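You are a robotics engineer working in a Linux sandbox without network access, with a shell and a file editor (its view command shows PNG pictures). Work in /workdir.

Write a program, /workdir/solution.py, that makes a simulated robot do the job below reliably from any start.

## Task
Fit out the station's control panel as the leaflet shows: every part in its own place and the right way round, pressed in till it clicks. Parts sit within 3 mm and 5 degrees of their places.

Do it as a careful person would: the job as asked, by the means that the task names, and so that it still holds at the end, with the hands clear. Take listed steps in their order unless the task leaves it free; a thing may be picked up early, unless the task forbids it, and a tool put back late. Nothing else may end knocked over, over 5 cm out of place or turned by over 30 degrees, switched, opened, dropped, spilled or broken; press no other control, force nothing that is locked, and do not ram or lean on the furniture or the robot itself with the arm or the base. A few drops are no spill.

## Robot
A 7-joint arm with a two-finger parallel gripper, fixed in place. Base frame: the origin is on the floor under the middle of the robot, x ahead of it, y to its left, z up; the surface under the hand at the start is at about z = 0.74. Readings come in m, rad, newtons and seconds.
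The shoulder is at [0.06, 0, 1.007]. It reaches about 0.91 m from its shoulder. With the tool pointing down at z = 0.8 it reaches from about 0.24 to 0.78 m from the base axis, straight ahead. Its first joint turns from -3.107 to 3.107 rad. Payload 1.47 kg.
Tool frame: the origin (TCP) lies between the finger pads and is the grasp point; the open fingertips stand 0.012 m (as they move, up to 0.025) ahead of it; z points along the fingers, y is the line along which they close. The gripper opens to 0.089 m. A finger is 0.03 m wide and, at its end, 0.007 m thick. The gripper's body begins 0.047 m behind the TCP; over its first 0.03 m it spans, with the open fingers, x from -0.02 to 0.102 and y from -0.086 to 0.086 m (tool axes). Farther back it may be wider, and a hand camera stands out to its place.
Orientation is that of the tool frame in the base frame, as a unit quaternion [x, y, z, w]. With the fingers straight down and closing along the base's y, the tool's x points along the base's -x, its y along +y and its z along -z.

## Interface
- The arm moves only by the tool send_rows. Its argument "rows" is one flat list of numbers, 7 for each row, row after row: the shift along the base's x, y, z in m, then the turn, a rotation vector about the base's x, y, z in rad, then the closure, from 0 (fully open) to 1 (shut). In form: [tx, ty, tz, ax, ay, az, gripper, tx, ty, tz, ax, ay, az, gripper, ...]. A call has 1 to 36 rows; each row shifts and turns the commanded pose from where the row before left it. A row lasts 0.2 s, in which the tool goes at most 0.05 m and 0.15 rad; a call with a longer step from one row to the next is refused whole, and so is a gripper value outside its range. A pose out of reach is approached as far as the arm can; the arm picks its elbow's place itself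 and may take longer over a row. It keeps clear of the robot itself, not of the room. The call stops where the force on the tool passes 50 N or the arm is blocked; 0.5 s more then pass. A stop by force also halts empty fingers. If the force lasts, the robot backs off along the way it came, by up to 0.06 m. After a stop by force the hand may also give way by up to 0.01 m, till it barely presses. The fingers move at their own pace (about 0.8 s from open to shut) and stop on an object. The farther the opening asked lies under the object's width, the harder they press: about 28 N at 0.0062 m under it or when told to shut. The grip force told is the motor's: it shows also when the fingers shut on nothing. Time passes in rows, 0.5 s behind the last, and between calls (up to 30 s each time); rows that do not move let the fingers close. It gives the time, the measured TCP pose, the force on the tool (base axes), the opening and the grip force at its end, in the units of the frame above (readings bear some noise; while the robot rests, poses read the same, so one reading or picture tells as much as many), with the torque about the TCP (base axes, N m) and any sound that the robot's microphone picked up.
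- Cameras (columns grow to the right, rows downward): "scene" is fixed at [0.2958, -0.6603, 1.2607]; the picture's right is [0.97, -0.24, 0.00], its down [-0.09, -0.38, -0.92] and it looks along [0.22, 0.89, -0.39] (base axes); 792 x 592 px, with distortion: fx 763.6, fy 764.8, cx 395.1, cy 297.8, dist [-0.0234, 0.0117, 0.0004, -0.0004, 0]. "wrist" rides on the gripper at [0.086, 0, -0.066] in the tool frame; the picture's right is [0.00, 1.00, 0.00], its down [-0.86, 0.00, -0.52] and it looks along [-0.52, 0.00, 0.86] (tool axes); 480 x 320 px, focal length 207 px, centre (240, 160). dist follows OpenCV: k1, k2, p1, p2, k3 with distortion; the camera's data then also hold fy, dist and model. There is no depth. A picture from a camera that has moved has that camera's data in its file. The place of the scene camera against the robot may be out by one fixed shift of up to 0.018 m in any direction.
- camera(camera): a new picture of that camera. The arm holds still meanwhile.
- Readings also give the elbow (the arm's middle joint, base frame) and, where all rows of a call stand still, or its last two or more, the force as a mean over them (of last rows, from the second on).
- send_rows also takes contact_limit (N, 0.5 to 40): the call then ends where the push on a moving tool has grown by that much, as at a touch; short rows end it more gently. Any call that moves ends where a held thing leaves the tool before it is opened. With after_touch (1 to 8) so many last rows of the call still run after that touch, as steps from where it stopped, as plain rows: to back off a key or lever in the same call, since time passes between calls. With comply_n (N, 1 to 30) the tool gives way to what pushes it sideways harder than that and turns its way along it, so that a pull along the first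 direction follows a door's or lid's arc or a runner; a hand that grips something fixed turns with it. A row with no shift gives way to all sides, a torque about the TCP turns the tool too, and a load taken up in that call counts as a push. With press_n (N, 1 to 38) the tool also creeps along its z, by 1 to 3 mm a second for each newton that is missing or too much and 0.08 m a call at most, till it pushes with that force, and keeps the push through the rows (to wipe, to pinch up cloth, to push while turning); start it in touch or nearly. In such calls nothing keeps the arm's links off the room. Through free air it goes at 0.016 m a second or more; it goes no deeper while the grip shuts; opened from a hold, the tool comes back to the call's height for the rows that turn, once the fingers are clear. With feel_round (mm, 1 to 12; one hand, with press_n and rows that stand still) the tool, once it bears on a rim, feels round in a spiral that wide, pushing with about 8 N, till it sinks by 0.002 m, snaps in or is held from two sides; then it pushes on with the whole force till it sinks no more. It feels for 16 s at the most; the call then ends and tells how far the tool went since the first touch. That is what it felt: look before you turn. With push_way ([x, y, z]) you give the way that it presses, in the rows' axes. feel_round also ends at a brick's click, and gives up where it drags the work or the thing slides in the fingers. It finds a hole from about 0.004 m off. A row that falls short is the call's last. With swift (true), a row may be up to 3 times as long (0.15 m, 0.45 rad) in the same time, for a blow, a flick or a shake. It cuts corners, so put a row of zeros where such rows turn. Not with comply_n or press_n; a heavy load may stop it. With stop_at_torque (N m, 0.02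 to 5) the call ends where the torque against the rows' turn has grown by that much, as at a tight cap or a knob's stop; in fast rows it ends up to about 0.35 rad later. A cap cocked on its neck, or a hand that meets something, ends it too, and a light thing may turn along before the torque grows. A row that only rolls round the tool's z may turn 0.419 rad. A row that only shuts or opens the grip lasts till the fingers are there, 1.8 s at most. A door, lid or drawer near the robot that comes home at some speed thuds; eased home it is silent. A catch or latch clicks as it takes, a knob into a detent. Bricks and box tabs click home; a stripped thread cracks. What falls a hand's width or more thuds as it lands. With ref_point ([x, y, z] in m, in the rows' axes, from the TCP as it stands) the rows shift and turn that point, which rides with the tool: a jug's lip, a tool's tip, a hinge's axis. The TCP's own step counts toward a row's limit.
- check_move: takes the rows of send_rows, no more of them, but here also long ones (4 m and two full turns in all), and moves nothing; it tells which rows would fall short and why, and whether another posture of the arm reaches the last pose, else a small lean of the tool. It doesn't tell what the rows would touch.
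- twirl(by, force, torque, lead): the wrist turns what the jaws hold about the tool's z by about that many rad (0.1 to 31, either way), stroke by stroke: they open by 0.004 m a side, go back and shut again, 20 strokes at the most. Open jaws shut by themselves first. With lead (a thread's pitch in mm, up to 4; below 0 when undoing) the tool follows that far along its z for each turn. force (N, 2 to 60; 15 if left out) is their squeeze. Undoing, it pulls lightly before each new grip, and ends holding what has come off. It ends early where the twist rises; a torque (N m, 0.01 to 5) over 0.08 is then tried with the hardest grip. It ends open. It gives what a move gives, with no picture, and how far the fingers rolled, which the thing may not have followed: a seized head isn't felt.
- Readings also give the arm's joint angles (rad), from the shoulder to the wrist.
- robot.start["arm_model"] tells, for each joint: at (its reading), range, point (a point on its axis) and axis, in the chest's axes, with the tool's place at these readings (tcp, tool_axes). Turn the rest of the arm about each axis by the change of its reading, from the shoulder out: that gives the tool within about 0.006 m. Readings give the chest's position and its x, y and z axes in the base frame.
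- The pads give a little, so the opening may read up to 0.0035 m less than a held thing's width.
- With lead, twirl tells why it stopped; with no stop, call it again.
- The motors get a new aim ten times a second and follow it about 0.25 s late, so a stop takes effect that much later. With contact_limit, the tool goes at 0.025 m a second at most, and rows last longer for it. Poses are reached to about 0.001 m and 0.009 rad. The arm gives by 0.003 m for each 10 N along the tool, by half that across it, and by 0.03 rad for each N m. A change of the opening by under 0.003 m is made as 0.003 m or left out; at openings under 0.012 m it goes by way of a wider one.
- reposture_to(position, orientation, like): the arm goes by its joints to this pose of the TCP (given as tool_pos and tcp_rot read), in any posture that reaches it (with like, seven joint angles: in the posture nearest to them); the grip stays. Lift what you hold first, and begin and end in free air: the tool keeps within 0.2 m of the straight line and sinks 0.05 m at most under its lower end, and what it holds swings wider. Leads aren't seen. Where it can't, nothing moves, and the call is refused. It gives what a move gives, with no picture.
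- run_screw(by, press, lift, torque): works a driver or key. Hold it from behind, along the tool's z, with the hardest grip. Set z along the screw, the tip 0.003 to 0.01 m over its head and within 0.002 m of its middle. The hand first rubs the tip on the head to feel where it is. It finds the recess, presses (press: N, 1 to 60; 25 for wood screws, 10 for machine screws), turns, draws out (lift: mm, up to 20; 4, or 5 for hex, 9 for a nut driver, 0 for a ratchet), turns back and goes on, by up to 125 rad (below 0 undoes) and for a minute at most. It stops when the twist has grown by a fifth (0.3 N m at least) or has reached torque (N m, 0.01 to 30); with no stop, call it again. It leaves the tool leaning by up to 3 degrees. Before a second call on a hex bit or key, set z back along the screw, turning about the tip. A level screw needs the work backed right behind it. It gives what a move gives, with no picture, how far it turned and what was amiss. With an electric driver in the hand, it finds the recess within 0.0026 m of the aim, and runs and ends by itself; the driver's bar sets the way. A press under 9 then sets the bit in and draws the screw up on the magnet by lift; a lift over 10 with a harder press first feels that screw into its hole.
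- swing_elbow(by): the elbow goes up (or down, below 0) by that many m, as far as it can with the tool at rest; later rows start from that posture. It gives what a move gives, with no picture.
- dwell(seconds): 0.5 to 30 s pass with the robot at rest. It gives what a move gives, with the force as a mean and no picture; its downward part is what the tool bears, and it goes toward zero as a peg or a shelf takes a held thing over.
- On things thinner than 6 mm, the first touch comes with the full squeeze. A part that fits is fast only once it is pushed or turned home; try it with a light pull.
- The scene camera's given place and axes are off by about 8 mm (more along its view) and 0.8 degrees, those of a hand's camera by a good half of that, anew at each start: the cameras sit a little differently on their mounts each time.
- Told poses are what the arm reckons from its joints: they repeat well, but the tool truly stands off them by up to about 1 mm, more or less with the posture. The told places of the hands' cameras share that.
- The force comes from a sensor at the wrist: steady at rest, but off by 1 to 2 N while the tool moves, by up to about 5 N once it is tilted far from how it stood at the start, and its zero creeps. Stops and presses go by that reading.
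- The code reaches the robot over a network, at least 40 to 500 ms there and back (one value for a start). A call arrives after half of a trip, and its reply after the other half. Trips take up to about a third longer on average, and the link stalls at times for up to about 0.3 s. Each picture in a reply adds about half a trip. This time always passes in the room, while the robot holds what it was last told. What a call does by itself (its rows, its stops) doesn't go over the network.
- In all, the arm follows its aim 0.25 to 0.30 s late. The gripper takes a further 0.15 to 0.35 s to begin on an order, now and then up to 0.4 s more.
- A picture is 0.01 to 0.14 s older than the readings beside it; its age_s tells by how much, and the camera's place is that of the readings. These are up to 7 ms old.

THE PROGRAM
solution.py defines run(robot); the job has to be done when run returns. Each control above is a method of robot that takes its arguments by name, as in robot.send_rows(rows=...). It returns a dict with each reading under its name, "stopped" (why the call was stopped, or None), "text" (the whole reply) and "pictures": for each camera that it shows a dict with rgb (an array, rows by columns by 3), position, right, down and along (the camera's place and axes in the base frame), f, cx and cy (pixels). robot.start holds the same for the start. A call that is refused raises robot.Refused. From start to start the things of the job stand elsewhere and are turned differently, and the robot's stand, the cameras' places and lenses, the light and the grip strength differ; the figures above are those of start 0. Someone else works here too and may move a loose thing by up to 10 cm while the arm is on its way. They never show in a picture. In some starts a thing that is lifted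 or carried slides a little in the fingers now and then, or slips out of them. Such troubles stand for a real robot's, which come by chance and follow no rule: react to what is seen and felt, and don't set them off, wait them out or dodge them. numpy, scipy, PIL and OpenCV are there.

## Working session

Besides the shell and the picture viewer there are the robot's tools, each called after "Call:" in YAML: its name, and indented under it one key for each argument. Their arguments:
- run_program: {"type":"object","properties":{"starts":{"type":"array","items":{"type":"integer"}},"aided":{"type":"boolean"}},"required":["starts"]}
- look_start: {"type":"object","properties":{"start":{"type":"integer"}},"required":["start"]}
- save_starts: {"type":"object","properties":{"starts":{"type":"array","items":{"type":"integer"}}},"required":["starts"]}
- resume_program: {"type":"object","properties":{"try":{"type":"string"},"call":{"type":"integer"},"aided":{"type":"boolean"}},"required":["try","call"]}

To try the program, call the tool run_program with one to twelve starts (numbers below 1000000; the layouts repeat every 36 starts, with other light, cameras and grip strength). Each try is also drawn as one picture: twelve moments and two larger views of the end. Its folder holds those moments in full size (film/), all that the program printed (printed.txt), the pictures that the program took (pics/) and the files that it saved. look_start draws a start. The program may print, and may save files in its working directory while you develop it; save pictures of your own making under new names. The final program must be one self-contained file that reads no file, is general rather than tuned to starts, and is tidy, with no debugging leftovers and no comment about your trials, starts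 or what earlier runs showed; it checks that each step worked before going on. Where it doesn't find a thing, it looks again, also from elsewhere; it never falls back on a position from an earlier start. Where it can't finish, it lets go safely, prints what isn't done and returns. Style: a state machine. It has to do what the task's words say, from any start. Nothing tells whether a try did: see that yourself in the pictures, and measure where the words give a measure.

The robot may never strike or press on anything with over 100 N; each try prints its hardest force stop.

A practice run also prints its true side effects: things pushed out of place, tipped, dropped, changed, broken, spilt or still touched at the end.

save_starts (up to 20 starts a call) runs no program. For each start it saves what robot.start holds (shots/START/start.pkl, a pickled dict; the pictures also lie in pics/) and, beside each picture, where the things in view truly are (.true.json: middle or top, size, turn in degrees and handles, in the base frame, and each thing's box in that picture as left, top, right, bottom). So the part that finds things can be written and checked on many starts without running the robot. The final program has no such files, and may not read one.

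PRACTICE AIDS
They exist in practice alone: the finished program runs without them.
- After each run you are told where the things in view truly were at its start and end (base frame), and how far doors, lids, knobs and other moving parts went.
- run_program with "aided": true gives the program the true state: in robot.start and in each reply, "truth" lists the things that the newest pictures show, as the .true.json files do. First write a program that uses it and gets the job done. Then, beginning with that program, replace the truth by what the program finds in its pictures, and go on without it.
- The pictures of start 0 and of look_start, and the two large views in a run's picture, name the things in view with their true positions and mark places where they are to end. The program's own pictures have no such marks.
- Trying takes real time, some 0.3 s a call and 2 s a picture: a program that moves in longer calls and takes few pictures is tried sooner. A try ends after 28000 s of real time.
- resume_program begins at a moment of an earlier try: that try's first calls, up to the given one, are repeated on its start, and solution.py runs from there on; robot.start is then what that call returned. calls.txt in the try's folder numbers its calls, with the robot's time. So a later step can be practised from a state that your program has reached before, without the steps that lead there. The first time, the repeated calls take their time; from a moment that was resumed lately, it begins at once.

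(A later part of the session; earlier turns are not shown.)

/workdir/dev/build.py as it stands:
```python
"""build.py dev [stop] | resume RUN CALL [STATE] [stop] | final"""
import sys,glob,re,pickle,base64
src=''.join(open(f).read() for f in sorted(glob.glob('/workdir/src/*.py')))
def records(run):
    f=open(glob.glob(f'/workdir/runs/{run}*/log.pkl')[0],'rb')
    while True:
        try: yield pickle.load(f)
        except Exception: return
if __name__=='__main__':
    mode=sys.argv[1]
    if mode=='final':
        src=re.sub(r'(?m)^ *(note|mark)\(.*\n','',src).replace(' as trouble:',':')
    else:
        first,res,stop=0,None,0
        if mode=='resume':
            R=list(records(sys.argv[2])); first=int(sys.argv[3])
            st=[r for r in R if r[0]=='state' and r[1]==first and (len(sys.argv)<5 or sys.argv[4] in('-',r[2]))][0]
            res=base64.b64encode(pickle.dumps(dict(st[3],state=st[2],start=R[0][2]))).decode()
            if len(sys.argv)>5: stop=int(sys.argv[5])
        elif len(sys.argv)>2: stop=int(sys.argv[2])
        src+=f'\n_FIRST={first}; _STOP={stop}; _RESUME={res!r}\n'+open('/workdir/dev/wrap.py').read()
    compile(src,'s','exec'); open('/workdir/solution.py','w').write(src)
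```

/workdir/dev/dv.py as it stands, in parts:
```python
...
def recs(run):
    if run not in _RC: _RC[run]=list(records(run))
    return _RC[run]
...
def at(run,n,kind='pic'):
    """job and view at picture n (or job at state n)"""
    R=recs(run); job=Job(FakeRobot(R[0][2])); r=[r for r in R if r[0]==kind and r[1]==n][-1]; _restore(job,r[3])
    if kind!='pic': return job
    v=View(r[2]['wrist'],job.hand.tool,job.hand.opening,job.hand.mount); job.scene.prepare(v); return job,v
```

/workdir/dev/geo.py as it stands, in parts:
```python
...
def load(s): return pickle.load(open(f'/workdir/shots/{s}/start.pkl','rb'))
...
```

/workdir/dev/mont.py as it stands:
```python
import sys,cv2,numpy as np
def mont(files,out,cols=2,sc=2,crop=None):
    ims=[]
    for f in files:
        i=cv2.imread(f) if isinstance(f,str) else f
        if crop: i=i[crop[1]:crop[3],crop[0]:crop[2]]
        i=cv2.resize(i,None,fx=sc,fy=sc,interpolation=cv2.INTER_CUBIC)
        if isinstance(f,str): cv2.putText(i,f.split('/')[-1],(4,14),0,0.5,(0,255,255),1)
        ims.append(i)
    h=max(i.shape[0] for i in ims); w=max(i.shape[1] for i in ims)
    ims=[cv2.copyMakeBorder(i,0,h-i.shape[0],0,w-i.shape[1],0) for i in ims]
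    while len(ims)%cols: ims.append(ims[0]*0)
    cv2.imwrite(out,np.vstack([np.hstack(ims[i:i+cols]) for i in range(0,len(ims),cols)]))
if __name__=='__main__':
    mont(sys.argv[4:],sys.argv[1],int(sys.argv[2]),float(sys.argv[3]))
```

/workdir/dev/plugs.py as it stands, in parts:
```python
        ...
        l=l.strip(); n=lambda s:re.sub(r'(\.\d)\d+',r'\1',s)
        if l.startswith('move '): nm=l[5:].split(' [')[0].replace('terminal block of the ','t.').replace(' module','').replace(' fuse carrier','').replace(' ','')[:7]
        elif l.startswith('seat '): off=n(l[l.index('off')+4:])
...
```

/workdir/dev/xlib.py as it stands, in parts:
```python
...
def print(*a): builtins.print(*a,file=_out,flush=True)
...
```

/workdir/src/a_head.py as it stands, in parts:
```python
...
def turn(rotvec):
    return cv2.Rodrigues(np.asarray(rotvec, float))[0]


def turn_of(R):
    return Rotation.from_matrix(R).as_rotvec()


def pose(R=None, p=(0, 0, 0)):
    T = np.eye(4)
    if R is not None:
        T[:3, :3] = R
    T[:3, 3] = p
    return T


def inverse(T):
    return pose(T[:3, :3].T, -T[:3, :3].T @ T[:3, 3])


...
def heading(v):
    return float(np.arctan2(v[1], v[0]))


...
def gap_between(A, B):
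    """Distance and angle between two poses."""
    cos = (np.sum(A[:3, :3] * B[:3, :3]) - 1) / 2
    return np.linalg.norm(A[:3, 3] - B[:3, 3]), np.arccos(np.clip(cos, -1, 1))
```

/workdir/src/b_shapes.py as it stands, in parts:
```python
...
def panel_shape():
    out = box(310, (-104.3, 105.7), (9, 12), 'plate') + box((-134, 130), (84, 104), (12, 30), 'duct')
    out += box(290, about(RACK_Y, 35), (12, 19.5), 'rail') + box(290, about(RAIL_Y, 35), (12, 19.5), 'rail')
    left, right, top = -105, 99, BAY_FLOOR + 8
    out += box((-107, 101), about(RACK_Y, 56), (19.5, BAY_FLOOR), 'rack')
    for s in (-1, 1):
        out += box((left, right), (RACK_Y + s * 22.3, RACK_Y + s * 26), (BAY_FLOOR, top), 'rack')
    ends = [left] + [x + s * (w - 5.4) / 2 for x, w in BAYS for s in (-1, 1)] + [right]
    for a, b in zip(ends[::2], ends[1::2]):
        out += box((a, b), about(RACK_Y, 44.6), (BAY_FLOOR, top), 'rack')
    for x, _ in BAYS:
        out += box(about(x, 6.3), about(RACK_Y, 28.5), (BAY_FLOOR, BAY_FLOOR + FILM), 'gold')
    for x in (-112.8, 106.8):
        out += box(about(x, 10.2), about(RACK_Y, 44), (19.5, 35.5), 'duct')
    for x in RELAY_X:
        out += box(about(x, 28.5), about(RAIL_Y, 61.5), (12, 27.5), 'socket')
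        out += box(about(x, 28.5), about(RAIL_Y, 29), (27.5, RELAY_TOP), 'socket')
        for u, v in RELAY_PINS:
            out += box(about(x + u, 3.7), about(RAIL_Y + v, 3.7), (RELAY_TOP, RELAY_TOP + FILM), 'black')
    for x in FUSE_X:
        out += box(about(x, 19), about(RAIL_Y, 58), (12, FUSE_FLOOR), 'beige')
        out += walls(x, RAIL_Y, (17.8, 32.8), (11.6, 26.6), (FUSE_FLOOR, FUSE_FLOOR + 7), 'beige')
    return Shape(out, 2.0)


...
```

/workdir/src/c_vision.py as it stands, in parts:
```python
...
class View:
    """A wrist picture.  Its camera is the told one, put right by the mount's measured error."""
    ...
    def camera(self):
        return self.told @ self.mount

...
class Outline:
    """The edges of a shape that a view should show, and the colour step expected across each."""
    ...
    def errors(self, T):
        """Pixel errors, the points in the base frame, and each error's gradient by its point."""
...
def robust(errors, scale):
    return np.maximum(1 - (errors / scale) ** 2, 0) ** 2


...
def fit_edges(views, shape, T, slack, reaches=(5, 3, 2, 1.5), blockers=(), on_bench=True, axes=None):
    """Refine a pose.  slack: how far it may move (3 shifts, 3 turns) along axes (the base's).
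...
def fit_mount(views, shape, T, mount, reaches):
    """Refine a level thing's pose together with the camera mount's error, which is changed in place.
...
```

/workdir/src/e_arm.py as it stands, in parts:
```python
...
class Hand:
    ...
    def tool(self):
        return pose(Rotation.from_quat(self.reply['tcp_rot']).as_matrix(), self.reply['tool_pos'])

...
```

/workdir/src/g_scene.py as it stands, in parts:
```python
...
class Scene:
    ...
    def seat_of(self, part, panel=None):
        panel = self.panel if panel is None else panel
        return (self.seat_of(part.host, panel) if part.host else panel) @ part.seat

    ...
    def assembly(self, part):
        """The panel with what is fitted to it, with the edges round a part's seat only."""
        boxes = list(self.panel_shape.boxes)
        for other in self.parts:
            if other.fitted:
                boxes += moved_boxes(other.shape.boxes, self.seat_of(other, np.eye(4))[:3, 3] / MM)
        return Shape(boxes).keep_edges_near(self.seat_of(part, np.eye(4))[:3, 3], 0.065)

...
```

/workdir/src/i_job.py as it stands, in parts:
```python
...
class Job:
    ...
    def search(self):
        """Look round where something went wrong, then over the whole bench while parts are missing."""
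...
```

View /workdir/v/a.png

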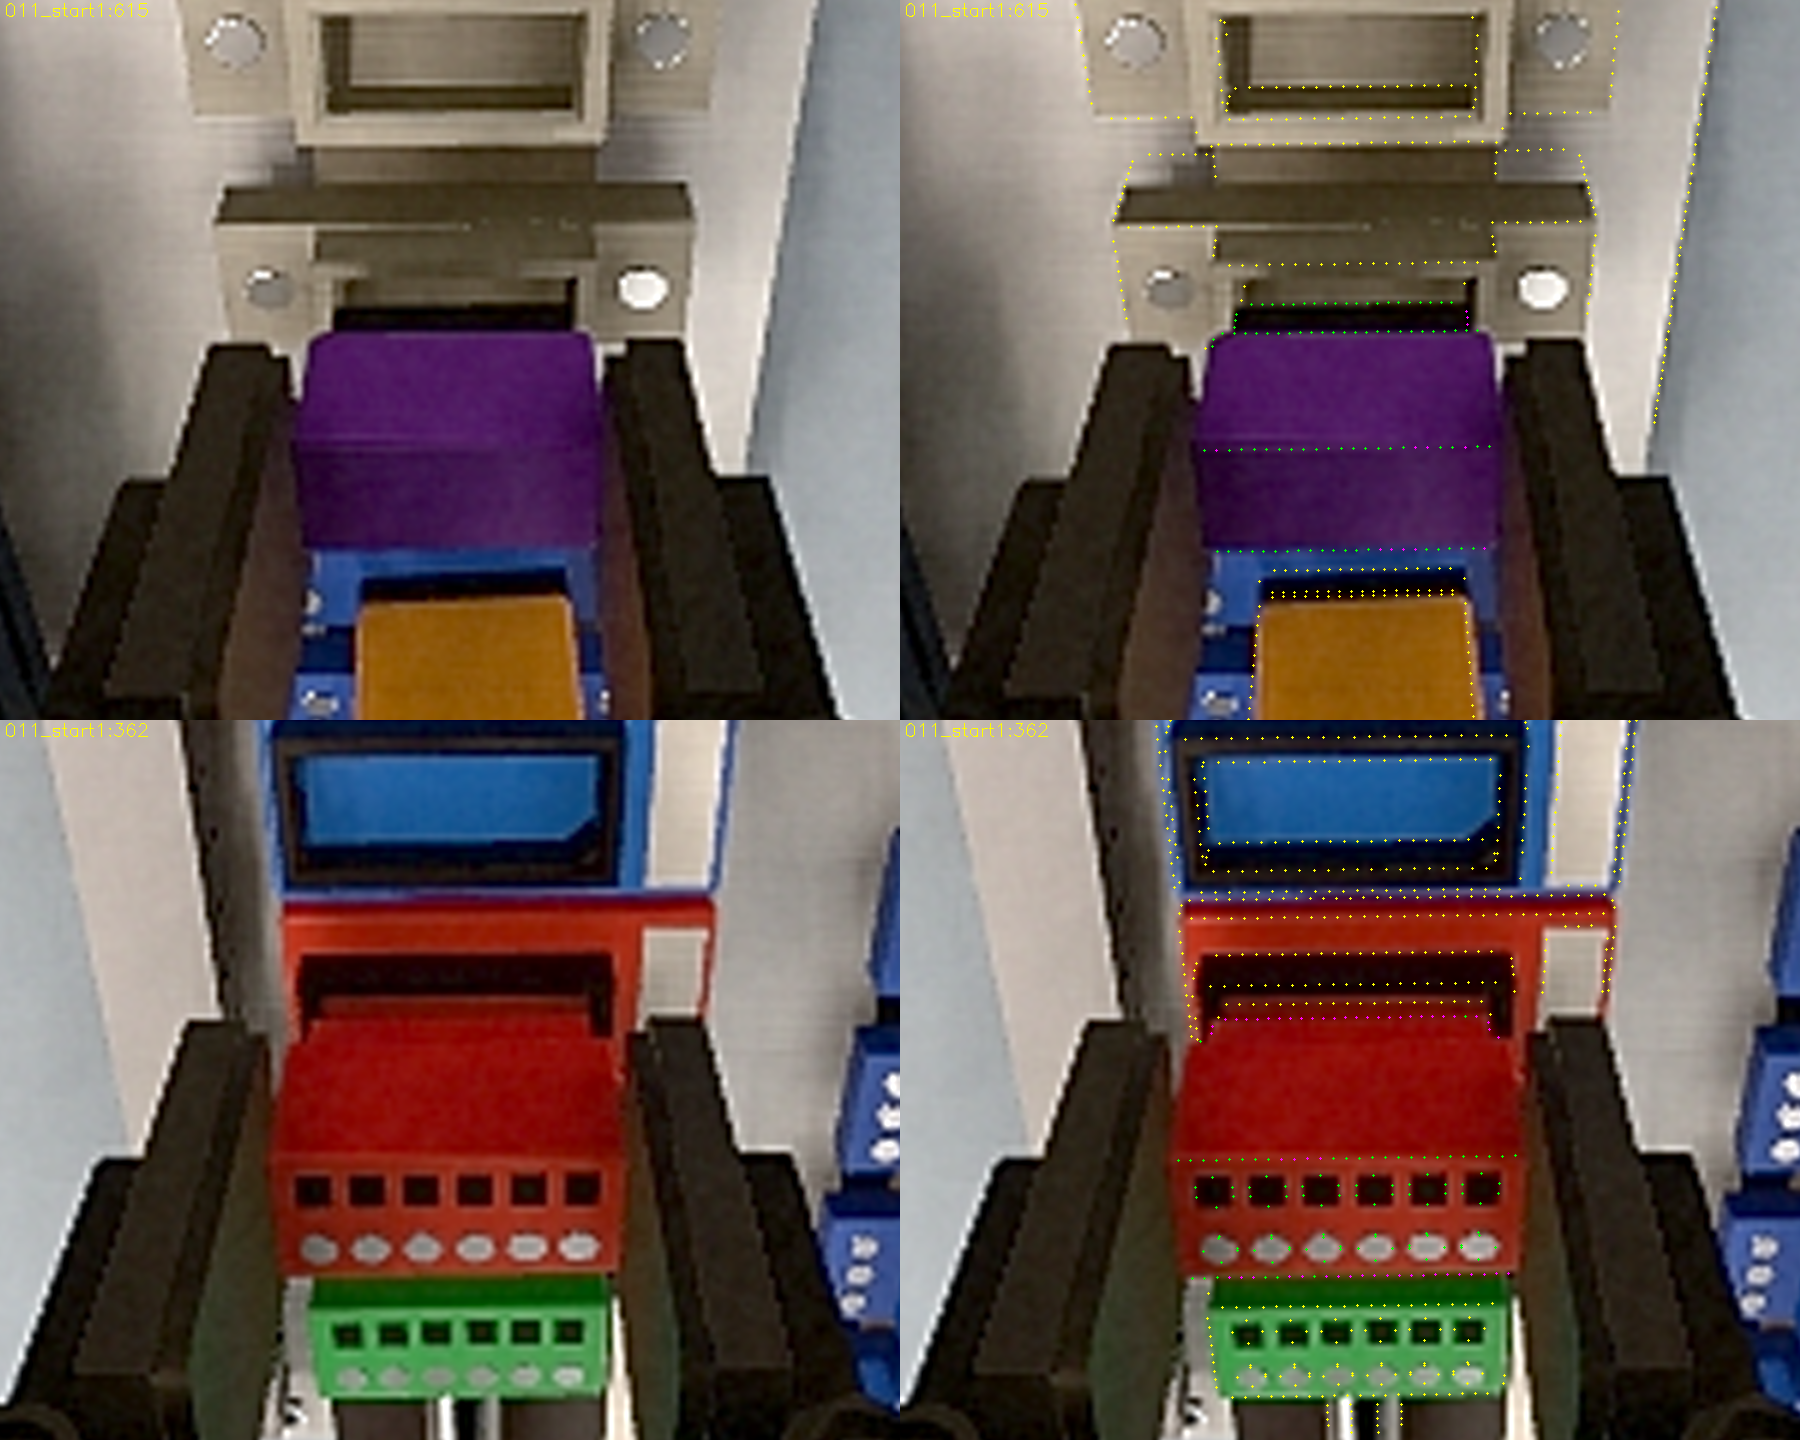

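```bash
cd /workdir && sed -i "s/about(RAIL_Y, 61.5), (12, 27.5)/about(RAIL_Y, 61.5), (19.5, 27.5)/; s/about(RAIL_Y, 58), (12, FUSE_FLOOR)/about(RAIL_Y, 58), (19.5, FUSE_FLOOR)/" src/b_shapes.py && cat > dev/t15.py <<'E'
from dv import *
def tool_of(r): return pose(Rotation.from_quat(r['tcp_rot']).as_matrix(),r['tool_pos'])
cases=[]
for run in sys.argv[1:]:
    R=recs(run); S=[r for r in R if r[0]=='state']
    for k in range(len(S)-3):
        if [s[2] for s in S[k:k+4]]==['take','align','plug','release']:
            a,b,c=S[k+1][1],S[k+2][1],S[k+3][1]
            if any(r[0]=='call' and b<r[1]<=c and 'feel_round' in r[3] for r in R): 
                T=tool_of(S[k+3][3]['reply']); T0=tool_of(S[k+2][3]['reply'])
                if gap_between(T,T0)[1]>0.03: continue
            cases.append((run,a,[r[1] for r in R if r[0]=='pic' and a<r[1]<=b],tool_of(S[k+3][3]['reply'])))
res=[]
for run,a,pics,Te in cases:
    j0=at(run,a,'state'); h0=j0.held.copy(); p=j0.move.part; job,v=at(run,pics[-1]); sc=job.scene; p=job.move.part; asm=sc.assembly(p); row=[]
    for zs in (0.0007,0.00003):
        T=v.tool@h0
        for rep in range(2 if zs>1e-4 else 1): T,sh=fit_edges([v],p.shape,T,(0.003,0.0003,zs,0.01,0.06,0.02),(4,2.5,1.5,1.5),on_bench=False,axes=v.tool[:3,:3])
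        h=inverse(v.tool)@T
        for pz in (0.002,0.00003):
            P,s2=fit_edges([v],asm,sc.panel,(0.002,0.002,pz,0.002 if pz>1e-3 else 1e-5,0.002 if pz>1e-3 else 1e-5,0.005),(3,2,1.5),[(p.shape,T)])
            o=(inverse(sc.seat_of(p,P))@Te@h)[:3,3]*1000; row+=list(o)
    row+=list((h[:3,3]-h0[:3,3])[:2]*1000)+[np.degrees(turn_of(h[:3,:3]@h0[:3,:3].T))[1],sh]
    res.append(row); print(run[-1],a,p.name[:3]+p.name[-10:-7],' | '.join(' '.join(f'{x:5.1f}' for x in row[i:i+3]) for i in range(0,15,3)),f'{sh:.2f}')
res=np.array(res); print(np.median(res,0).round(2)); print(res.std(0).round(2))
E
python dev/t15.py 011_start0 011_start1 011_start2; grep -h width runs/011*/out.txt runs/009*/out.txt | awk '{print int($4)}' | sort | uniq -c
```

```text
0 43 powwer  -0.8   0.5  -0.7 |  -0.6   0.4  -0.2 |  -0.6   0.4  -0.4 |  -0.4   0.3   0.2 |   1.3  -0.7   0.3 0.67
0 70 prosor  -1.1   0.1  -1.1 |  -0.9   0.1  -0.4 |  -0.8   0.0  -0.8 |  -0.6  -0.0  -0.0 |   0.9  -0.8   0.1 0.64
0 113 inpput  -0.5   0.1  -0.3 |  -0.5   0.1  -0.2 |  -0.3   0.0   0.0 |  -0.3  -0.0   0.1 |   0.7  -0.7   0.5 0.66
0 141 output  -0.4   0.3   0.0 |  -0.5   0.3  -0.2 |  -0.5   0.1  -0.1 |  -0.6   0.1  -0.3 |   1.1  -0.6   0.5 0.70
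0 171 anague   0.3   0.4   0.5 |   0.2   0.4   0.2 |   0.0   0.1   0.2 |  -0.1   0.0  -0.1 |   1.0  -1.0   0.7 0.66
0 210 endend  -0.2   0.0   0.3 |  -0.1   0.1   0.5 |  -0.0  -0.0   0.5 |   0.1  -0.0   0.7 |   0.8  -0.9   0.3 0.75
0 249 terwer  -0.0  -0.3  -0.2 |  -0.2  -0.4  -0.5 |   0.7  -0.4   0.8 |   0.5  -0.4   0.5 |   1.4  -0.7  -0.6 0.91
0 376 terput  -0.2  -0.4   1.1 |  -0.5  -0.4   0.4 |  -0.0  -0.5   1.4 |  -0.3  -0.6   0.7 |   1.0  -0.5  -1.1 0.88
0 416 tergue  -0.7  -0.1  -0.7 |  -0.2  -0.1   0.2 |  -0.2  -0.2  -0.0 |   0.3  -0.1   0.9 |   0.9  -0.7  -0.8 0.93
0 459 rel  -0.8  -0.2  -0.5 |  -0.8  -0.2  -0.5 |  -0.2  -0.2   0.5 |  -0.3  -0.2   0.5 |  -0.6  -0.3  -2.1 0.87
0 677 purse   -1.2  -0.5  -1.2 |  -1.3  -0.5  -1.3 |  -0.5  -0.6   0.1 |  -0.6  -0.7   0.0 |  -0.6  -0.2  -3.3 0.83
0 719 yelse   -0.6  -0.4  -0.7 |  -0.8  -0.4  -1.1 |   0.3  -0.4   0.6 |   0.1  -0.5   0.2 |  -0.0  -0.1  -1.5 0.88
1 46 powwer  -0.1   0.3  -0.3 |   0.1   0.2   0.3 |  -0.3   0.3  -0.6 |  -0.0   0.1   0.0 |   2.1  -0.1   0.5 0.63
1 113 prosor  -0.9   0.4  -1.2 |  -0.6   0.1  -0.3 |  -0.8   0.4  -0.7 |  -0.5   0.2   0.1 |  -0.6  -0.3  -0.2 0.65
1 140 inpput  -0.7   0.2  -0.7 |  -0.5   0.0   0.1 |  -0.7   0.1  -0.6 |  -0.4  -0.1   0.2 |   2.0  -0.2   0.1 0.67
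1 189 output  -6.1   0.4  -2.8 |  -5.9   0.3  -2.2 |  -0.7   0.2  -0.6 |  -0.4   0.1  -0.0 |   2.2  -0.2   0.2 0.68
1 217 anague  -0.5   0.2  -0.5 |  -0.2   0.1   0.0 |  -0.3   0.1  -0.3 |  -0.1  -0.0   0.2 |   1.5  -0.3   0.1 0.72
1 255 endend  -0.8   0.2  -0.8 |  -0.8   0.2  -0.8 |   0.0   0.3  -0.1 |  -0.0   0.3  -0.1 |   2.1  -0.1   0.3 0.75
1 282 terwer  -0.7   0.2  -0.1 |  -0.7   0.2  -0.1 |   0.3   0.2   1.4 |   0.3   0.2   1.4 |   2.0   0.2  -2.2 0.90
1 320 terput  -0.8   0.2   0.1 |  -0.9   0.1   0.1 |  -0.7   0.1   0.3 |  -0.7   0.1   0.3 |  -1.4  -0.1  -1.3 0.95
1 358 terput  -0.4  -0.0  -0.5 |  -0.3   0.0  -0.1 |  -0.4  -0.0  -0.4 |  -0.2  -0.0  -0.0 |  -0.4   0.0  -0.8 0.95
1 396 tergue  -0.7   0.1   0.1 |  -0.5   0.1   0.3 |  -0.6   0.1   0.1 |  -0.5   0.1   0.4 |  -0.5   0.0  -0.4 0.94
1 412 mememo   0.1   0.7   1.4 |   0.1   0.7   1.3 |   0.1   0.7   1.4 |   0.1   0.7   1.3 |   1.4   0.1  -0.4 0.98
1 663 purse   -1.5   0.4  -1.9 |  -1.4   0.4  -1.7 |  -0.6   0.3  -0.7 |  -0.6   0.3  -0.5 |  -0.4  -0.0   0.0 0.82
1 715 yelse   -0.9   0.1  -0.8 |  -1.1   0.1  -1.1 |   1.0  -0.0   2.2 |   0.9  -0.0   1.9 |   0.6   0.2  -1.8 0.76
1 758 whise   -1.3   0.0  -1.3 |  -1.7  -0.1  -1.8 |  -0.5   0.0  -0.0 |  -0.8  -0.1  -0.5 |  -1.1   0.2  -1.4 0.90
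2 134 prosor  -0.7   0.0  -0.9 |  -0.6  -0.0  -0.4 |  -0.4   0.1  -0.6 |  -0.2   0.1  -0.1 |  -1.4   0.1  -0.0 0.63
2 161 inpput  -0.6   0.1  -0.4 |  -0.6   0.1  -0.5 |  -0.2   0.1   0.0 |  -0.3   0.2  -0.1 |  -1.6   0.6  -0.0 0.59
2 190 output  -0.6   0.3  -0.4 |  -0.5   0.2  -0.2 |  -0.5   0.3  -0.3 |  -0.4   0.3  -0.1 |  -1.5   0.4   0.4 0.63
2 217 anague  -0.9  -0.1  -0.3 |  -0.8  -0.1  -0.2 |  -0.6  -0.2   0.1 |  -0.6  -0.2   0.2 |  -1.8   0.4   0.6 0.69
2 269 endend  -1.7   0.0   0.0 |  -1.8   0.0  -0.1 |  -1.5   0.1   0.1 |  -1.6   0.2   0.0 |  -2.6   0.4  -2.7 0.70
2 557 terput  -0.8   0.0   0.7 |  -1.1   0.0   0.1 |  -0.0   0.1   1.6 |  -0.3   0.1   1.0 |   0.3   0.7  -1.2 0.93
2 584 tergue  -0.5   0.3  -0.2 |  -0.1   0.4   0.5 |  -1.2   0.4  -1.0 |  -0.7   0.4  -0.3 |  -0.5   0.3  -0.1 0.94
2 600 mememo   0.2   0.7   0.6 |   0.0   0.7   0.2 |   1.8   0.7   0.5 |   1.5   0.7   0.1 |  -0.3   0.3   0.0 0.96
2 666 rel  -1.5   0.1  -1.1 |  -1.4   0.1  -0.9 |  -1.4   0.3  -0.5 |  -1.3   0.4  -0.3 |  -1.4   0.5  -0.5 0.83
2 694 rel  -1.2   0.5  -0.7 |  -1.3   0.5  -0.8 |  -1.0   0.5  -0.1 |  -1.0   0.5  -0.2 |  -1.3   0.3  -1.8 0.86
2 775 purse   -1.6   0.1  -2.3 |  -1.6   0.1  -2.2 |  -0.6   0.2  -0.3 |  -0.5   0.2  -0.2 |  -1.6   0.4  -2.9 0.82
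2 806 yelse   -0.6   0.4  -0.5 |  -0.7   0.3  -0.7 |  -0.4   0.5  -0.2 |  -0.5   0.4  -0.5 |  -1.6   0.2  -0.8 0.94
2 833 whise   -1.0   0.1  -0.6 |  -1.1   0.1  -0.6 |  -1.0   0.2  -0.5 |  -1.0   0.2  -0.6 |  -1.6   0.2  -0.7 0.94
[-0.74  0.14 -0.47 -0.64  0.12 -0.18 -0.39  0.14 -0.02 -0.36  0.09  0.05 -0.28 -0.04 -0.36  0.82]
[0.97 0.27 0.8  0.96 0.27 0.74 0.6  0.29 0.72 0.55 0.29 0.53 1.33 0.43 1.03 0.12]
      1 16
     10 18
      5 19
      1 20
     13 21
     23 22
      2 23
      7 24
      6 26
     89 27
      1 28
```

```bash
cd /workdir && cat > dev/t16.py <<'E'
from dv import *
for run in ['011_start0','011_start1','011_start2','011_start3','009_start6','009_start9','009_start15','009_start18']:
    try:
        R=recs(run); s=[r for r in R if r[0]=='state' and r[2]=='choose'][0][3]
        m=s['mount']; pic=[r for r in R if r[0]=='pic'][0][2]['wrist']
        told=inverse(pose(Rotation.from_quat(s['reply']['tcp_rot']).as_matrix(),s['reply']['tool_pos']))
        print(run,s['scene']['panel'][:3,3],'mount',(CAMERA_AXES@m[:3,3]*1000).round(1),np.degrees(turn_of(m[:3,:3])).round(2),{k:v for k,v in pic.items() if k in('f','fy','dist','cx','cy')})
    except Exception as e: print(run,e)
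z=[]
for k in range(36):
    t=json.load(open(glob.glob(f'shots/{k}/pics/*scene*.true.json')[0])); t=t if isinstance(t,list) else t.get('things',t)
    if k==0: print(t[0])
    st=pickle.load(open(f'shots/{k}/start.pkl','rb')); w=st['pictures']['wrist']
    z.append(([x['middle'][2] for x in t if 'power' in x.get('name','')]+[None])[0]); 
    if k<8: print(k,{a:b for a,b in w.items() if a in('f','fy','dist','cx','cy')},st['chest position'])
print(z)
E
python dev/t16.py
```

```text
011_start0 [0.4667 0.3248 0.7394] mount [ 4.2 -1.6 -5. ] [-0.29 -0.67 -0.08] {'f': 207.1, 'cx': 240.0, 'cy': 160.0}
011_start1 [0.4321 0.4298 0.7399] mount [-0.9  3.7 -0.9] [0.09 0.22 0.34] {'f': 207.1, 'cx': 240.0, 'cy': 160.0}
011_start2 [0.4301 0.4298 0.7401] mount [4.2 1.5 1.2] [-0.06 -0.21 -0.33] {'f': 207.1, 'cx': 240.0, 'cy': 160.0}
011_start3 [ 0.5093 -0.1     0.7401] mount [-4.4 -4.4  7.7] [-0.16  0.38  0.53] {'f': 207.1, 'cx': 240.0, 'cy': 160.0}
009_start6 list index out of range
009_start9 list index out of range
009_start15 list index out of range
009_start18 list index out of range
{'name': 'power module', 'centre': [0.377, 0.52, 0.761], 'size': [0.042, 0.05, 0.062], 'yaw': 92.0, 'tilt': 90, 'foot_top_z': [0.74, 0.782], 'box': [250, 279, 284, 316]}Traceback (most recent call last):
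  File "/workdir/dev/t16.py", line 14, in <module>
    z.append(([x['middle'][2] for x in t if 'power' in x.get('name','')]+[None])[0]);
               ~^^^^^^^^^^
KeyError: 'middle'
```

```bash
cd /workdir && cat > dev/t16.py <<'E'
from dv import *
def tool_of(r): return pose(Rotation.from_quat(r['tcp_rot']).as_matrix(),r['tool_pos'])
for run in ['011_start0','011_start1']:
    D=[]
    for r in recs(run):
        if r[0]=='pic':
            v=View(r[2]['wrist'],tool_of(r[3]['reply']),0.03,np.eye(4)); C=inverse(v.tool)@v.told
            D.append(np.r_[C[:3,3]*1000,1000*turn_of(C[:3,:3]@CAMERA_AXES.T),r[2]['wrist'].get('age_s',0)])
    D=np.array(D); print(D.mean(0),D.std(0))
print({k:v for k,v in r[2]['wrist'].items() if k!='rgb'} if r[0]=='pic' else [{k:v for k,v in r[2]['wrist'].items() if k!='rgb'} for r in recs(run) if r[0]=='pic'][5])
E
python dev/t16.py; grep -E "^    (grip|move)" runs/011_start1/out.txt | sed -E 's/([0-9]\.[0-9])[0-9]+/\1/g; s/terminal block of the /t./' | head -70 | cut -c5- | paste -sd' ' | sed 's/move/\n/g' | cut -c1-200
```

```text
[ 86.6024  -0.2509 -66.3522   0.0663   0.5896  -2.1662   0.098 ] [0.664  0.6234 0.9256 1.7199 1.2366 1.3835 0.009 ]
[ 86.8332   0.0812 -66.4518  -0.5859   0.6132   1.3609   0.0395] [0.7073 0.5225 0.5656 1.3565 1.2024 1.1175 0.0093]
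{'position': array([0.4695, 0.2293, 1.0206]), 'right': array([ 0.4901, -0.8717,  0.002 ]), 'down': array([-0.8557, -0.4807,  0.1918]), 'along': array([-0.1662, -0.0957, -0.9815]), 'f': 207.1, 'cx': 240.0, 'cy': 160.0, 'age_s': 0.035}

 power module [1 0 0] [0 0 1] 2.6 
 power module [0 0 1] plug 3.6 grip [2.0 -0.1 -0.4] [-0.1 0.1 0.4] 0.6 grip [0.2 0.0 0.1] [0.0 0.1 0.1] 0.6 
 processor module [1 0 0] [1 0 0] 2.6 grip [-0.4 0.7 0.1] [0.1 -0.2 -0.0] 0.8 
 processor module [1 0 0] [0 0 1] 2.6 grip [0.6 0.6 2.6] [0.1 2.0 -0.0] 0.7 
 processor module [0 0 1] plug 3.5 
 processor module [-1 -0 -0] [0 0 1] 2.6 grip [2.5 -0.0 1.9] [0.3 2.1 0.3] 0.7 grip [-13.4 0.3 1.7] [-0.5 -9.5 -0.2] 0.8 
 processor module [0 0 1] plug 3.5 grip [-0.5 0.4 0.1] [-0.0 -0.0 0.1] 0.8 grip [-0.1 -0.5 0.2] [-0.2 0.6 -0.1] 0.6 
 input module [1 0 0] [0 0 1] 2.4 grip [-0.2 -0.1 1.1] [-0.0 0.9 0.0] 0.9 
 input module [0 0 1] plug 3.3 grip [1.8 -0.1 0.1] [0.0 0.2 -0.2] 0.7 grip [0.0 -0.0 -0.0] [0.0 -0.1 0.0] 0.6 
 output module [1 0 0] [1 0 0] 2.6 
 output module [1 0 0] [1 0 0] 2.6 grip [-0.1 0.2 0.0] [0.2 -0.0 0.1] 0.9 
 output module [1 0 0] [0 0 1] 2.6 grip [-0.0 0.3 1.7] [0.3 0.7 0.4] 0.8 
 output module [0 0 1] plug 3.3 grip [1.5 -0.1 0.1] [0.0 0.2 -0.1] 0.7 grip [0.5 -0.0 -0.0] [0.1 0.1 -0.1] 0.6 
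 analogue module [1 0 0] [0 0 1] 2.2 grip [0.9 0.3 1.6] [0.3 0.6 0.3] 0.8 
 analogue module [0 0 1] plug 3.3 grip [0.8 0.1 0.8] [0.0 0.0 0.0] 0.8 grip [0.4 -0.5 -0.6] [-0.0 0.1 -0.2] 0.7 
 end module [1 0 0] [1 0 0] 2.6 grip [-0.5 0.2 -0.0] [0.3 -0.0 -0.6] 0.7 
 end module [1 0 0] [0 0 1] 2.1 grip [1.3 0.5 0.4] [0.6 0.7 0.7] 0.9 
 end module [0 0 1] plug 3.0 grip [1.3 -0.1 0.6] [-0.0 -0.0 -0.2] 0.9 grip [-0.0 0.0 0.0] [-0.0 0.3 -0.1] 0.7 
 t.power module [1 0 0] [0 0 1] 1.3 grip [-1.0 0.3 1.1] [0.2 -2.4 0.7] 0.9 
 t.power module [0 0 1] plug 2.4 grip [0.6 0.3 4.0] [-0.0 -0.2 0.2] 0.9 grip [-0.3 -0.1 -1.3] [-0.0 -0.0 -0.0] 0.9 
 t.input module [1 0 0] [1 0 0] 1.6 grip [-1.4 0.4 4.7] [0.0 0.0 1.0] 0.8 
 t.input module [1 0 0] [0 0 1] 1.3 grip [-1.0 0.7 0.2] [0.7 -0.1 0.5] 0.9 
 t.input module [0 0 1] plug 2.4 grip [-0.9 -0.1 -0.0] [0.1 -0.9 -0.0] 0.9 grip [-0.5 -0.0 0.1] [0.1 -0.2 -0.2] 0.9 
 t.output module [1 0 0] [1 0 0] 2.1 grip [0.6 0.7 0.0] [0.1 -0.7 1.7] 0.8 
 t.output module [1 0 0] [0 0 1] 1.3 grip [-1.1 0.3 0.1] [0.3 -0.3 0.8] 0.9 
 t.output module [0 0 1] plug 2.4 grip [-0.9 -0.0 0.3] [0.0 -0.1 -0.2] 0.9 grip [0.3 0.0 -0.1] [0.1 -0.5 0.0] 0.9 
 t.analogue module [1 0 0] [1 0 0] 2.1 grip [-0.7 0.0 0.3] [-0.1 0.0 -0.1] 0.9 
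 t.analogue module [1 0 0] [0 0 1] 1.3 grip [-0.4 0.7 -0.1] [0.7 0.3 0.8] 0.9 
 t.analogue module [0 0 1] plug 2.4 grip [-0.1 -0.0 0.3] [0.0 -0.5 0.2] 0.9 grip [-0.5 0.0 -0.1] [0.0 0.1 0.0] 0.9 
 memory card [0 0 1] plug 2.9 grip [1.0 0.1 0.0] [-0.0 -0.3 0.4] 0.9 grip [0.3 -0.0 -0.0] [0.0 -0.0 -0.1] 0.9 
 relay 1 [1 0 0] [0 0 1] 1.2
```

```bash
cd /workdir && cat > dev/t16.py <<'E'
from dv import *
def tool_of(r): return pose(Rotation.from_quat(r['tcp_rot']).as_matrix(),r['tool_pos'])
n=0
for r in recs('011_start1'):
    if r[0]=='state': st=r[2]
    if r[0]=='pic' and n<46:
        n+=1; v=View(r[2]['wrist'],tool_of(r[3]['reply']),0.03,np.eye(4)); C=inverse(v.tool)@v.told; d=C[:3,3]-CAMERA_PLACE
        print(r[1],st[:5],(d*1000).round(1),(v.tool[:3,:3]@d*1000).round(1),(1000*turn_of(C[:3,:3]@CAMERA_AXES.T)).round(1),v.tool[:3,3].round(2),round(np.degrees(heading(v.tool[:3,0]))),round(v.tool[2,0],2))
E
python dev/t16.py; ls runs/011_start1/pics | head -4; cat runs/011_start1/pics/$(ls runs/011_start1/pics | grep json | sed -n 5p)
```

```text
3 find_ [ 1.   0.8 -0.5] [ 1.  -0.6  0.8] [-2.6  1.3  0.3] [0.5  0.14 1.11] 17 0.34
5 surve [ 0.3  0.9 -0.9] [ 0.9 -0.1  1. ] [0.9 0.1 2. ] [0.07 0.6  0.93] 89 0.34
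7 surve [ 0.6  0.6 -1.2] [ 0.6 -0.2  1.3] [ 0.1 -0.3  0.6] [0.25 0.63 0.92] 73 0.48
9 surve [ 0.9  0.9 -0.8] [1.  0.3 1. ] [ 0.  -1.8  1. ] [0.2  0.42 0.93] 71 0.35
11 surve [ 0.3  1.1 -0.6] [ 0.9 -0.6  0.7] [-0.8  0.5  2.8] [0.44 0.44 0.93] 50 0.34
13 surve [ 1.1  0.5 -0.4] [1.1 0.  0.7] [-1.6 -0.1  0.8] [0.42 0.2  0.93] 29 0.34
15 surve [ 1.   0.7 -0.3] [ 1.1 -0.3  0.6] [-1.2  0.9  1.3] [0.66 0.26 0.93] 23 0.34
17 surve [0.9 0.5 0.2] [ 0.9 -0.4  0.1] [-2.8 -0.7  0.6] [0.62 0.06 0.93] 5 0.34
19 calib [ 1.5 -0.6 -0.3] [ 1.4 -0.8  0.3] [-2.1  1.7  1.9] [0.46 0.38 0.87] -49 0.0
21 calib [ 1.3 -0.2  0.1] [ 1.1 -0.6  0.4] [-1.5  0.2  0.6] [0.33 0.49 0.85] -37 0.44
23 calib [ 0.4  0.8 -0.1] [ 0.9 -0.2  0.1] [ 0.4 -0.5  1.4] [0.41 0.41 0.87] 49 -0.0
25 calib [ 0.1  0.4 -1.2] [ 0.6 -0.1  1.1] [0.8 0.1 1.5] [0.5  0.34 0.85] 136 0.44
27 calib [-0.2  0.3 -1. ] [0.3 0.2 1. ] [1.6 2.  2.6] [0.38 0.45 0.87] 147 -0.0
29 inspe [ 1.1 -0.3 -1.1] [ 1.  -1.2  0.3] [-0.2  1.   1.6] [0.2  0.39 0.84] -64 -0.57
37 searc [-0.4  1.2 -0.5] [ 1.3 -0.4  0.4] [0.7 0.  2.3] [0.   0.61 0.94] 96 0.34
39 searc [-0.3 -0.2 -1.2] [ 0.6 -0.6  0.9] [-0.7  1.1  3.1] [0.06 0.62 0.93] 147 0.48
41 searc [ 0.5  0.7 -0.8] [ 0.6 -0.5  0.9] [-0.6 -0.4 -1.3] [-0.06  0.61  0.93] 44 0.48
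43 inspe [-0.6 -0.4 -0.5] [ 0.6 -0.4  0.5] [-0.3  1.3  3.3] [0.02 0.66 0.84] -180 -0.0
48 align [ 1.5 -0.3 -0.5] [ 1.3 -0.9  0.5] [-1.  -0.   1.6] [0.4  0.52 0.84] -45 0.0
50 align [ 1.4 -0.1 -0.6] [ 1.1 -0.9  0.6] [0.1 2.5 1.6] [0.4  0.52 0.82] -45 -0.01
57 relea [ 1.5 -0.  -0.7] [ 1.1 -1.   0.7] [-0.1  0.2  2.4] [0.4  0.51 0.87] -44 -0.01
59 inspe [ 0.7  1.4 -0.6] [ 1.6 -0.1  0.6] [-1.1  0.5  2.3] [0.26 0.6  0.83] 59 -0.0
64 set_d [ 0.   0.8 -0.3] [0.8 0.  0.3] [ 0.9 -0.2  1. ] [0.26 0.63 0.83] 90 -0.0
70 inspe [1.5 0.7 0. ] [ 1.3 -0.7 -0.8] [-1.4 -1.1  2.5] [0.27 0.63 0.83] 0 -0.5
75 set_d [1.4 0.  0.7] [ 1.2 -0.4  0.8] [-2.1 -1.1 -0. ] [0.29 0.64 0.84] -16 0.87
81 inspe [-0.9 -0.1 -1. ] [ 0.9 -0.4  1. ] [-0.5  0.3  1.1] [0.3  0.63 0.85] 165 -0.01
88 searc [0.3 1.4 0. ] [ 1.4 -0.2  0.1] [-0.3 -1.9 -0.3] [0.29 0.59 0.94] 69 0.34
90 searc [-0.3  0.7 -1. ] [ 1.  -0.3  0.7] [ 0.9 -0.1  2.2] [0.34 0.57 0.93] 121 0.48
92 searc [ 0.6  0.7 -0.1] [ 0.6 -0.5  0.4] [-0.7 -1.  -0.2] [0.23 0.61 0.93] 18 0.48
94 inspe [-0.4 -0.3 -0.4] [ 0.2 -0.3  0.6] [1.3 0.7 2. ] [0.2  0.66 0.84] -179 -0.5
99 set_d [ 1.5  0.3 -0.2] [ 0.5 -0.4  1.4] [-2.4  0.2  0.2] [0.24 0.64 0.84] -15 0.87
104 set_d [1.2 0.2 0.5] [ 1.  -0.4  0.7] [-2.5  0.7 -0.4] [0.26 0.64 0.84] -14 0.84
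110 inspe [ 1.5 -0.  -0.9] [ 1.5 -0.4  0.9] [-0.   0.4  0.6] [0.29 0.63 0.85] -15 -0.0
115 align [ 1.2  0.2 -0.8] [ 0.7 -1.   0.8] [-0.9  2.7 -0.2] [0.43 0.48 0.9 ] -45 -0.0
117 align [ 1.  -0.5 -0.5] [ 1.  -0.4  0.5] [-0.8  2.   1. ] [0.44 0.48 0.83] -45 -0.0
124 relea [ 1.3 -0.3 -0.6] [ 1.1 -0.7  0.6] [-1.1  0.8  0.2] [0.43 0.48 0.88] -45 -0.02
126 inspe [-0.6  1.8  0.4] [ 0.8 -1.7 -0.7] [-2.2 -1.6 -3.7] [0.17 0.54 0.82] 28 0.71
131 set_d [ 0.2 -0.3  0.9] [ 0.2 -0.6 -0.8] [ 1.6 -2.  -0.3] [0.18 0.57 0.84] 135 -0.7
137 inspe [-0.6  0.3 -0.4] [ 0.6 -0.2  0.4] [ 0.8 -0.6  2.1] [0.18 0.57 0.84] 135 0.01
142 align [ 1.3 -0.4 -0.6] [ 1.2 -0.7  0.6] [-1.6  0.7  0.8] [0.46 0.45 0.89] -45 0.0
144 align [ 1.4 -0.1 -0.5] [ 1.1 -0.9  0.5] [-0.1 -0.   2.1] [0.46 0.45 0.83] -45 0.0
151 relea [ 1.6  0.  -0.5] [ 1.1 -1.2  0.5] [-1.1 -0.1  2.3] [0.46 0.45 0.87] -45 -0.0
153 inspe [-1.6  0.9  2.3] [ 0.8 -0.8 -2.7] [ 1.7 -5.8  0.2] [0.23 0.78 0.83] 83 0.35
158 searc [ 0.6  0.6 -0.7] [0.6 0.  0.9] [ 1.3 -1.5 -0.4] [0.21 0.71 0.93] 78 0.48
160 searc [-0.3  0.4 -1.1] [ 0.8 -0.3  0.8] [-0.9  0.1  1.6] [0.27 0.72 0.93] 129 0.48
162 searc [ 1.   0.8 -0.7] [ 0.9 -0.5  1.1] [-0.7 -0.4  1.1] [0.16 0.75 0.93] 26 0.48
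000_scene.json
000_scene.png
000_wrist.json
000_wrist.png
{"position": [0.2652, 0.6752, 1.0191], "right": [0.9577, -0.2877, 0.0002], "down": [-0.2874, -0.9567, 0.0464], "along": [-0.0131, -0.0444, -0.999], "f": 207.1, "cx": 240.0, "cy": 160.0, "age_s": 0.034}
```

```bash
cd /workdir && cat > dev/t16.py <<'E'
from dv import *
def tool_of(r): return pose(Rotation.from_quat(r['tcp_rot']).as_matrix(),r['tool_pos'])
for k in range(8):
    st=pickle.load(open(f'shots/{k}/start.pkl','rb')); v=View(st['pictures']['wrist'],tool_of(st),0.03,np.eye(4)); C=inverse(v.tool)@v.told; d=C[:3,3]-CAMERA_PLACE
    print(k,(v.tool[:3,:3]@d*1000).round(1),(1000*turn_of(C[:3,:3]@CAMERA_AXES.T)).round(1),st['tcp_rot'],st['tool_pos'])
for run in ['011_start0','011_start1','011_start2','011_start3']:
    A=[];b=[];rot=[]
    for r in recs(run):
        if r[0]=='pic':
            v=View(r[2]['wrist'],tool_of(r[3]['reply']),0.03,np.eye(4)); R=v.tool[:3,:3]
            A.append(np.c_[R,np.eye(3)]); b.append(v.told[:3,3]-v.tool[:3,3]); rot.append(turn_of(v.told[:3,:3]@(R@CAMERA_AXES).T))
    A=np.vstack(A); b=np.concatenate(b); x=np.linalg.lstsq(A,b,rcond=None)[0]; print(run,x*1000,((A@x-b).reshape(-1,3)*1000).std(0))
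    b=np.concatenate(rot); x=np.linalg.lstsq(A,b,rcond=None)[0]; print('   rot',x*1000,((A@x-b).reshape(-1,3)*1000).std(0))
E
python dev/t16.py
cat > solution.py <<'E'
import numpy as np
from scipy.spatial.transform import Rotation
def run(robot):
    out=open('out.txt','w')
    def show(tag,r,c):
        p=c['pictures']['wrist']; R=Rotation.from_quat(r['tcp_rot']).as_matrix()
        print(tag,r['tool_pos'],r['tcp_rot'],(1000*(p['position']-r['tool_pos']-R@[0.086,0,-0.066])).round(1),file=out,flush=True)
    for rows in ([0.02,0,-0.02,0,0,0.14,0]*8,[0,-0.04,0,0,0,0.14,0]*8,[0.0,0.0,-0.003,0,0,0,0]*2):
        r=robot.send_rows(rows=rows); print(list(r['pictures']) if 'pictures' in r else None,file=out)
        c=robot.camera(camera='wrist'); show('move',r,c)
        if 'tool_pos' in c: show('cam ',c,c)
        r=robot.send_rows(rows=[0]*7); show('rest/old pic',r,c); c=robot.camera(camera='wrist'); show('rest',r,c)
    print(list(c),c['text'],file=out)
E
```

```text
0 [0.4 0.1 0.4] [ 0.3 -0.  -2. ] [0.0, 1.0, 0.0, 0.0] [0.3627, 0.1465, 1.0985]
1 [ 0.1 -0.6  0.5] [0.4 0.4 0.4] [0.001, 1.0, 0.0, 0.0] [0.2087, 0.3737, 1.0123]
2 [-1.5  0.1  0.4] [-1.   1.5 -0.7] [0.001, 1.0, -0.001, 0.0] [0.4516, 0.1009, 0.9895]
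3 [ 0.3 -0.6  0.7] [-1.5  2.7  0.4] [0.0, 1.0, 0.0, 0.0] [0.3699, 0.1685, 1.0854]
4 [-0.5 -0.6  0.6] [0.9 0.7 0.3] [0.0, 1.0, 0.0, 0.0] [0.2231, 0.4494, 1.089]
5 [-2.2 -0.5  0.3] [-0.5 -0.2  0.2] [0.0, 1.0, 0.001, 0.0] [0.2644, 0.3675, 0.9994]
6 [-0.2 -0.3  0.5] [0.2 1.  0.3] [0.0, 1.0, 0.0, 0.0] [0.4689, 0.0565, 0.9897]
7 [0.3 0.3 0.5] [-0.8  1.  -0.1] [0.001, 1.0, 0.0, 0.0] [0.4597, 0.0542, 1.0436]
011_start0 [ 86.4072  -0.0738 -66.2541   0.7033   0.0857   0.139 ] [0.3749 0.2781 1.013 ]
   rot [ 0.0187  0.5502 -0.7327  0.1866 -0.2605  1.5561] [1.0071 1.8355 1.246 ]
011_start1 [ 86.3919   0.0342 -66.2567   0.7806  -0.5079   0.1851] [0.2281 0.2792 0.5446]
   rot [ 0.1145  0.56    0.1441 -1.1807  0.4672 -1.3176] [0.995  1.1536 0.9162]
011_start2 [ 86.4013   0.0172 -66.2007  -0.7717   0.0322   0.2879] [0.2836 0.3168 0.5536]
   rot [-0.0689  0.663  -0.0631  0.391   0.2302 -0.0042] [1.1621 0.8873 1.1168]
011_start3 [ 86.4561   0.0095 -66.2192   0.7218  -0.4927   0.3115] [0.2236 0.2062 0.2173]
   rot [-0.2239  0.4902  0.0233  1.8444  1.6194 -0.6091] [0.7937 0.8991 0.9831]
```

Call:
run_program:
  starts: [1]

```text
start 1: the program ran to its end; ended at 10 s after 12 calls; force stops 0; side effects: none; picture: runs/013_start1/film.png
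truly, at the start (base frame, m): power module middle [0.195, 0.407, 0.761], turned 118.0 degrees; processor module middle [0.264, 0.6, 0.761], turned 152.0 degrees; input module middle [0.189, 0.547, 0.754], turned 31.0 degrees; output module middle [0.228, 0.79, 0.754], turned 86.0 degrees; analogue module middle [0.116, 0.472, 0.754], turned 52.0 degrees; end module middle [0.15, 0.672, 0.752], turned -23.0 degrees; orange terminal block middle [0.282, 0.3, 0.748], turned 156.0 degrees; green terminal block middle [0.804, 0.274, 0.748], turned -164.0 degrees; red terminal block middle [0.631, 0.29, 0.748], turned -156.0 degrees; blue terminal block middle [0.601, 0.2, 0.748], turned -151.0 degrees; memory card middle [0.385, 0.244, 0.76], turned -45.0 degrees; plug-in relay middle [0.579, 0.129, 0.751], turned -89.0 degrees; plug-in relay middle [0.533, 0.175, 0.751], turned 150.0 degrees; plug-in relay middle [0.559, 0.245, 0.751], turned -50.0 degrees; plug-in relay middle [0.694, 0.11, 0.751], turned -131.0 degrees; purple fuse carrier middle [0.79, 0.354, 0.747], turned 123.0 degrees
truly, at the end (base frame, m): power module middle [0.195, 0.407, 0.761], turned 118.0 degrees; processor module middle [0.264, 0.6, 0.761], turned 152.0 degrees; input module middle [0.189, 0.547, 0.754], turned 31.0 degrees; output module middle [0.228, 0.79, 0.754], turned 86.0 degrees; analogue module middle [0.116, 0.472, 0.754], turned 52.0 degrees; end module middle [0.15, 0.672, 0.752], turned -23.0 degrees; orange terminal block middle [0.282, 0.3, 0.748], turned 156.0 degrees; green terminal block middle [0.804, 0.274, 0.748], turned -164.0 degrees; red terminal block middle [0.631, 0.29, 0.748], turned -156.0 degrees; blue terminal block middle [0.601, 0.2, 0.748], turned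 -151.0 degrees; memory card middle [0.385, 0.244, 0.76], turned -45.0 degrees; plug-in relay middle [0.579, 0.129, 0.751], turned -89.0 degrees; plug-in relay middle [0.533, 0.175, 0.751], turned 150.0 degrees; plug-in relay middle [0.559, 0.245, 0.751], turned -50.0 degrees; plug-in relay middle [0.694, 0.11, 0.751], turned -131.0 degrees; purple fuse carrier middle [0.79, 0.354, 0.747], turned 123.0 degrees
```

```bash
cd /workdir && cat runs/013*/out.txt
```

```text
[]
move [0.3683, 0.3732, 0.8517] [-0.531, 0.847, -0.002, -0.002] [ 0.9 -1.1  0.9]
rest/old pic [0.3687, 0.3741, 0.8521] [-0.531, 0.848, -0.001, -0.002] [ 0.5 -1.9  0.6]
rest [0.3687, 0.3741, 0.8521] [-0.531, 0.848, -0.001, -0.002] [ 0.4 -0.8  0.5]
[]
move [0.3687, 0.2486, 0.8527] [-0.703, 0.711, 0.001, 0.001] [ 1.1 -0.9  0.5]
rest/old pic [0.3687, 0.2487, 0.8526] [-0.703, 0.712, 0.001, 0.0] [ 1.1 -1.1  0.5]
rest [0.3687, 0.2487, 0.8526] [-0.703, 0.712, 0.001, 0.0] [ 1.  -0.9  0.5]
[]
move [0.368, 0.2486, 0.846] [-0.7, 0.715, 0.001, 0.001] [ 1.  -0.9  0.6]
rest/old pic [0.368, 0.2486, 0.8459] [-0.7, 0.715, 0.001, 0.001] [ 1.  -0.9  0.7]
rest [0.368, 0.2486, 0.8459] [-0.7, 0.715, 0.001, 0.001] [ 1.  -0.9  0.7]
['stopped', 'text', 'taken', 'pictures'] taken
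```

```bash
cd /workdir && cat > dev/t17.py <<'E'
from dv import *
def tool_of(r): return pose(Rotation.from_quat(r['tcp_rot']).as_matrix(),r['tool_pos'])
NOM=pose(CAMERA_AXES@turn((0,0,0)),(0.0864,0,-0.06625)); NOM[:3,:3]=turn((0,0.00055,0))@Rotation.from_matrix(CAMERA_AXES).as_matrix()
sh=panel_shape()
for run in ['011_start0','011_start1','011_start2','011_start3']:
    R=recs(run); s=[r for r in R if r[0]=='state' and r[2]=='choose'][0][3]
    for var in 'cam','tool':
        m=s['mount'].copy(); V=[View(r[2]['wrist'],tool_of(r[3]['reply']),0.0888,m) for r in R if r[0]=='pic' and 3<r[1]<28]
        if var=='tool':
            for v in V: v.told=v.tool@NOM
        P,share=fit_mount(V,sh,s['scene']['panel'],m,(3,2,2,1.5,1.5))
        E=[];D=[]
        for v in V:
            o=Outline(v,sh,P)
            if len(o.points)<300: continue
            o.search(P,1.5); e=o.errors(P)[0]; w=o.trust*robust(e,2); E.append(np.sqrt((w*e*e).sum()/w.sum()))
            Q,_=fit_edges([v],sh,P,(0.003,0.003,0.003,1e-6,1e-6,1e-6),(2,1.5)); D.append((Q[:3,3]-P[:3,3])*1000)
        print(run,var,round(share,3),np.mean(E).round(3),np.std(D,0).round(2),P[:3,3],(CAMERA_AXES@m[:3,3]*1000).round(1),np.degrees(turn_of(m[:3,:3])).round(2))
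E
python dev/t17.py
```

```text
011_start0 cam 0.847 0.361 [0.45 0.85 0.62] [0.4667 0.3248 0.7394] [ 4.2 -1.6 -5. ] [-0.29 -0.67 -0.08]
011_start0 tool 0.842 0.375 [0.74 0.73 0.58] [0.466  0.3248 0.7397] [ 4.2 -1.5 -5.6] [-0.22 -0.67 -0.2 ]
011_start1 cam 0.881 0.328 [0.2  0.18 0.2 ] [0.4321 0.4298 0.7398] [-0.9  3.7 -0.8] [0.09 0.22 0.34]
011_start1 tool 0.876 0.347 [0.25 0.23 0.36] [0.4315 0.4304 0.7401] [-0.8  3.3 -1.3] [0.13 0.29 0.45]
011_start2 cam 0.843 0.359 [0.4  0.38 0.33] [0.4301 0.4298 0.7401] [4.2 1.5 1.2] [-0.06 -0.21 -0.33]
011_start2 tool 0.813 0.417 [0.54 0.53 0.51] [0.4309 0.4295 0.7406] [4.2 1.6 0.6] [-0.01 -0.21 -0.3 ]
011_start3 cam 0.858 0.353 [0.16 0.27 0.29] [ 0.5093 -0.1     0.7401] [-4.3 -4.4  7.8] [-0.16  0.39  0.54]
011_start3 tool 0.86 0.367 [0.21 0.31 0.38] [ 0.5089 -0.0999  0.74  ] [-4.3 -4.2  7.7] [-0.2   0.35  0.58]
```

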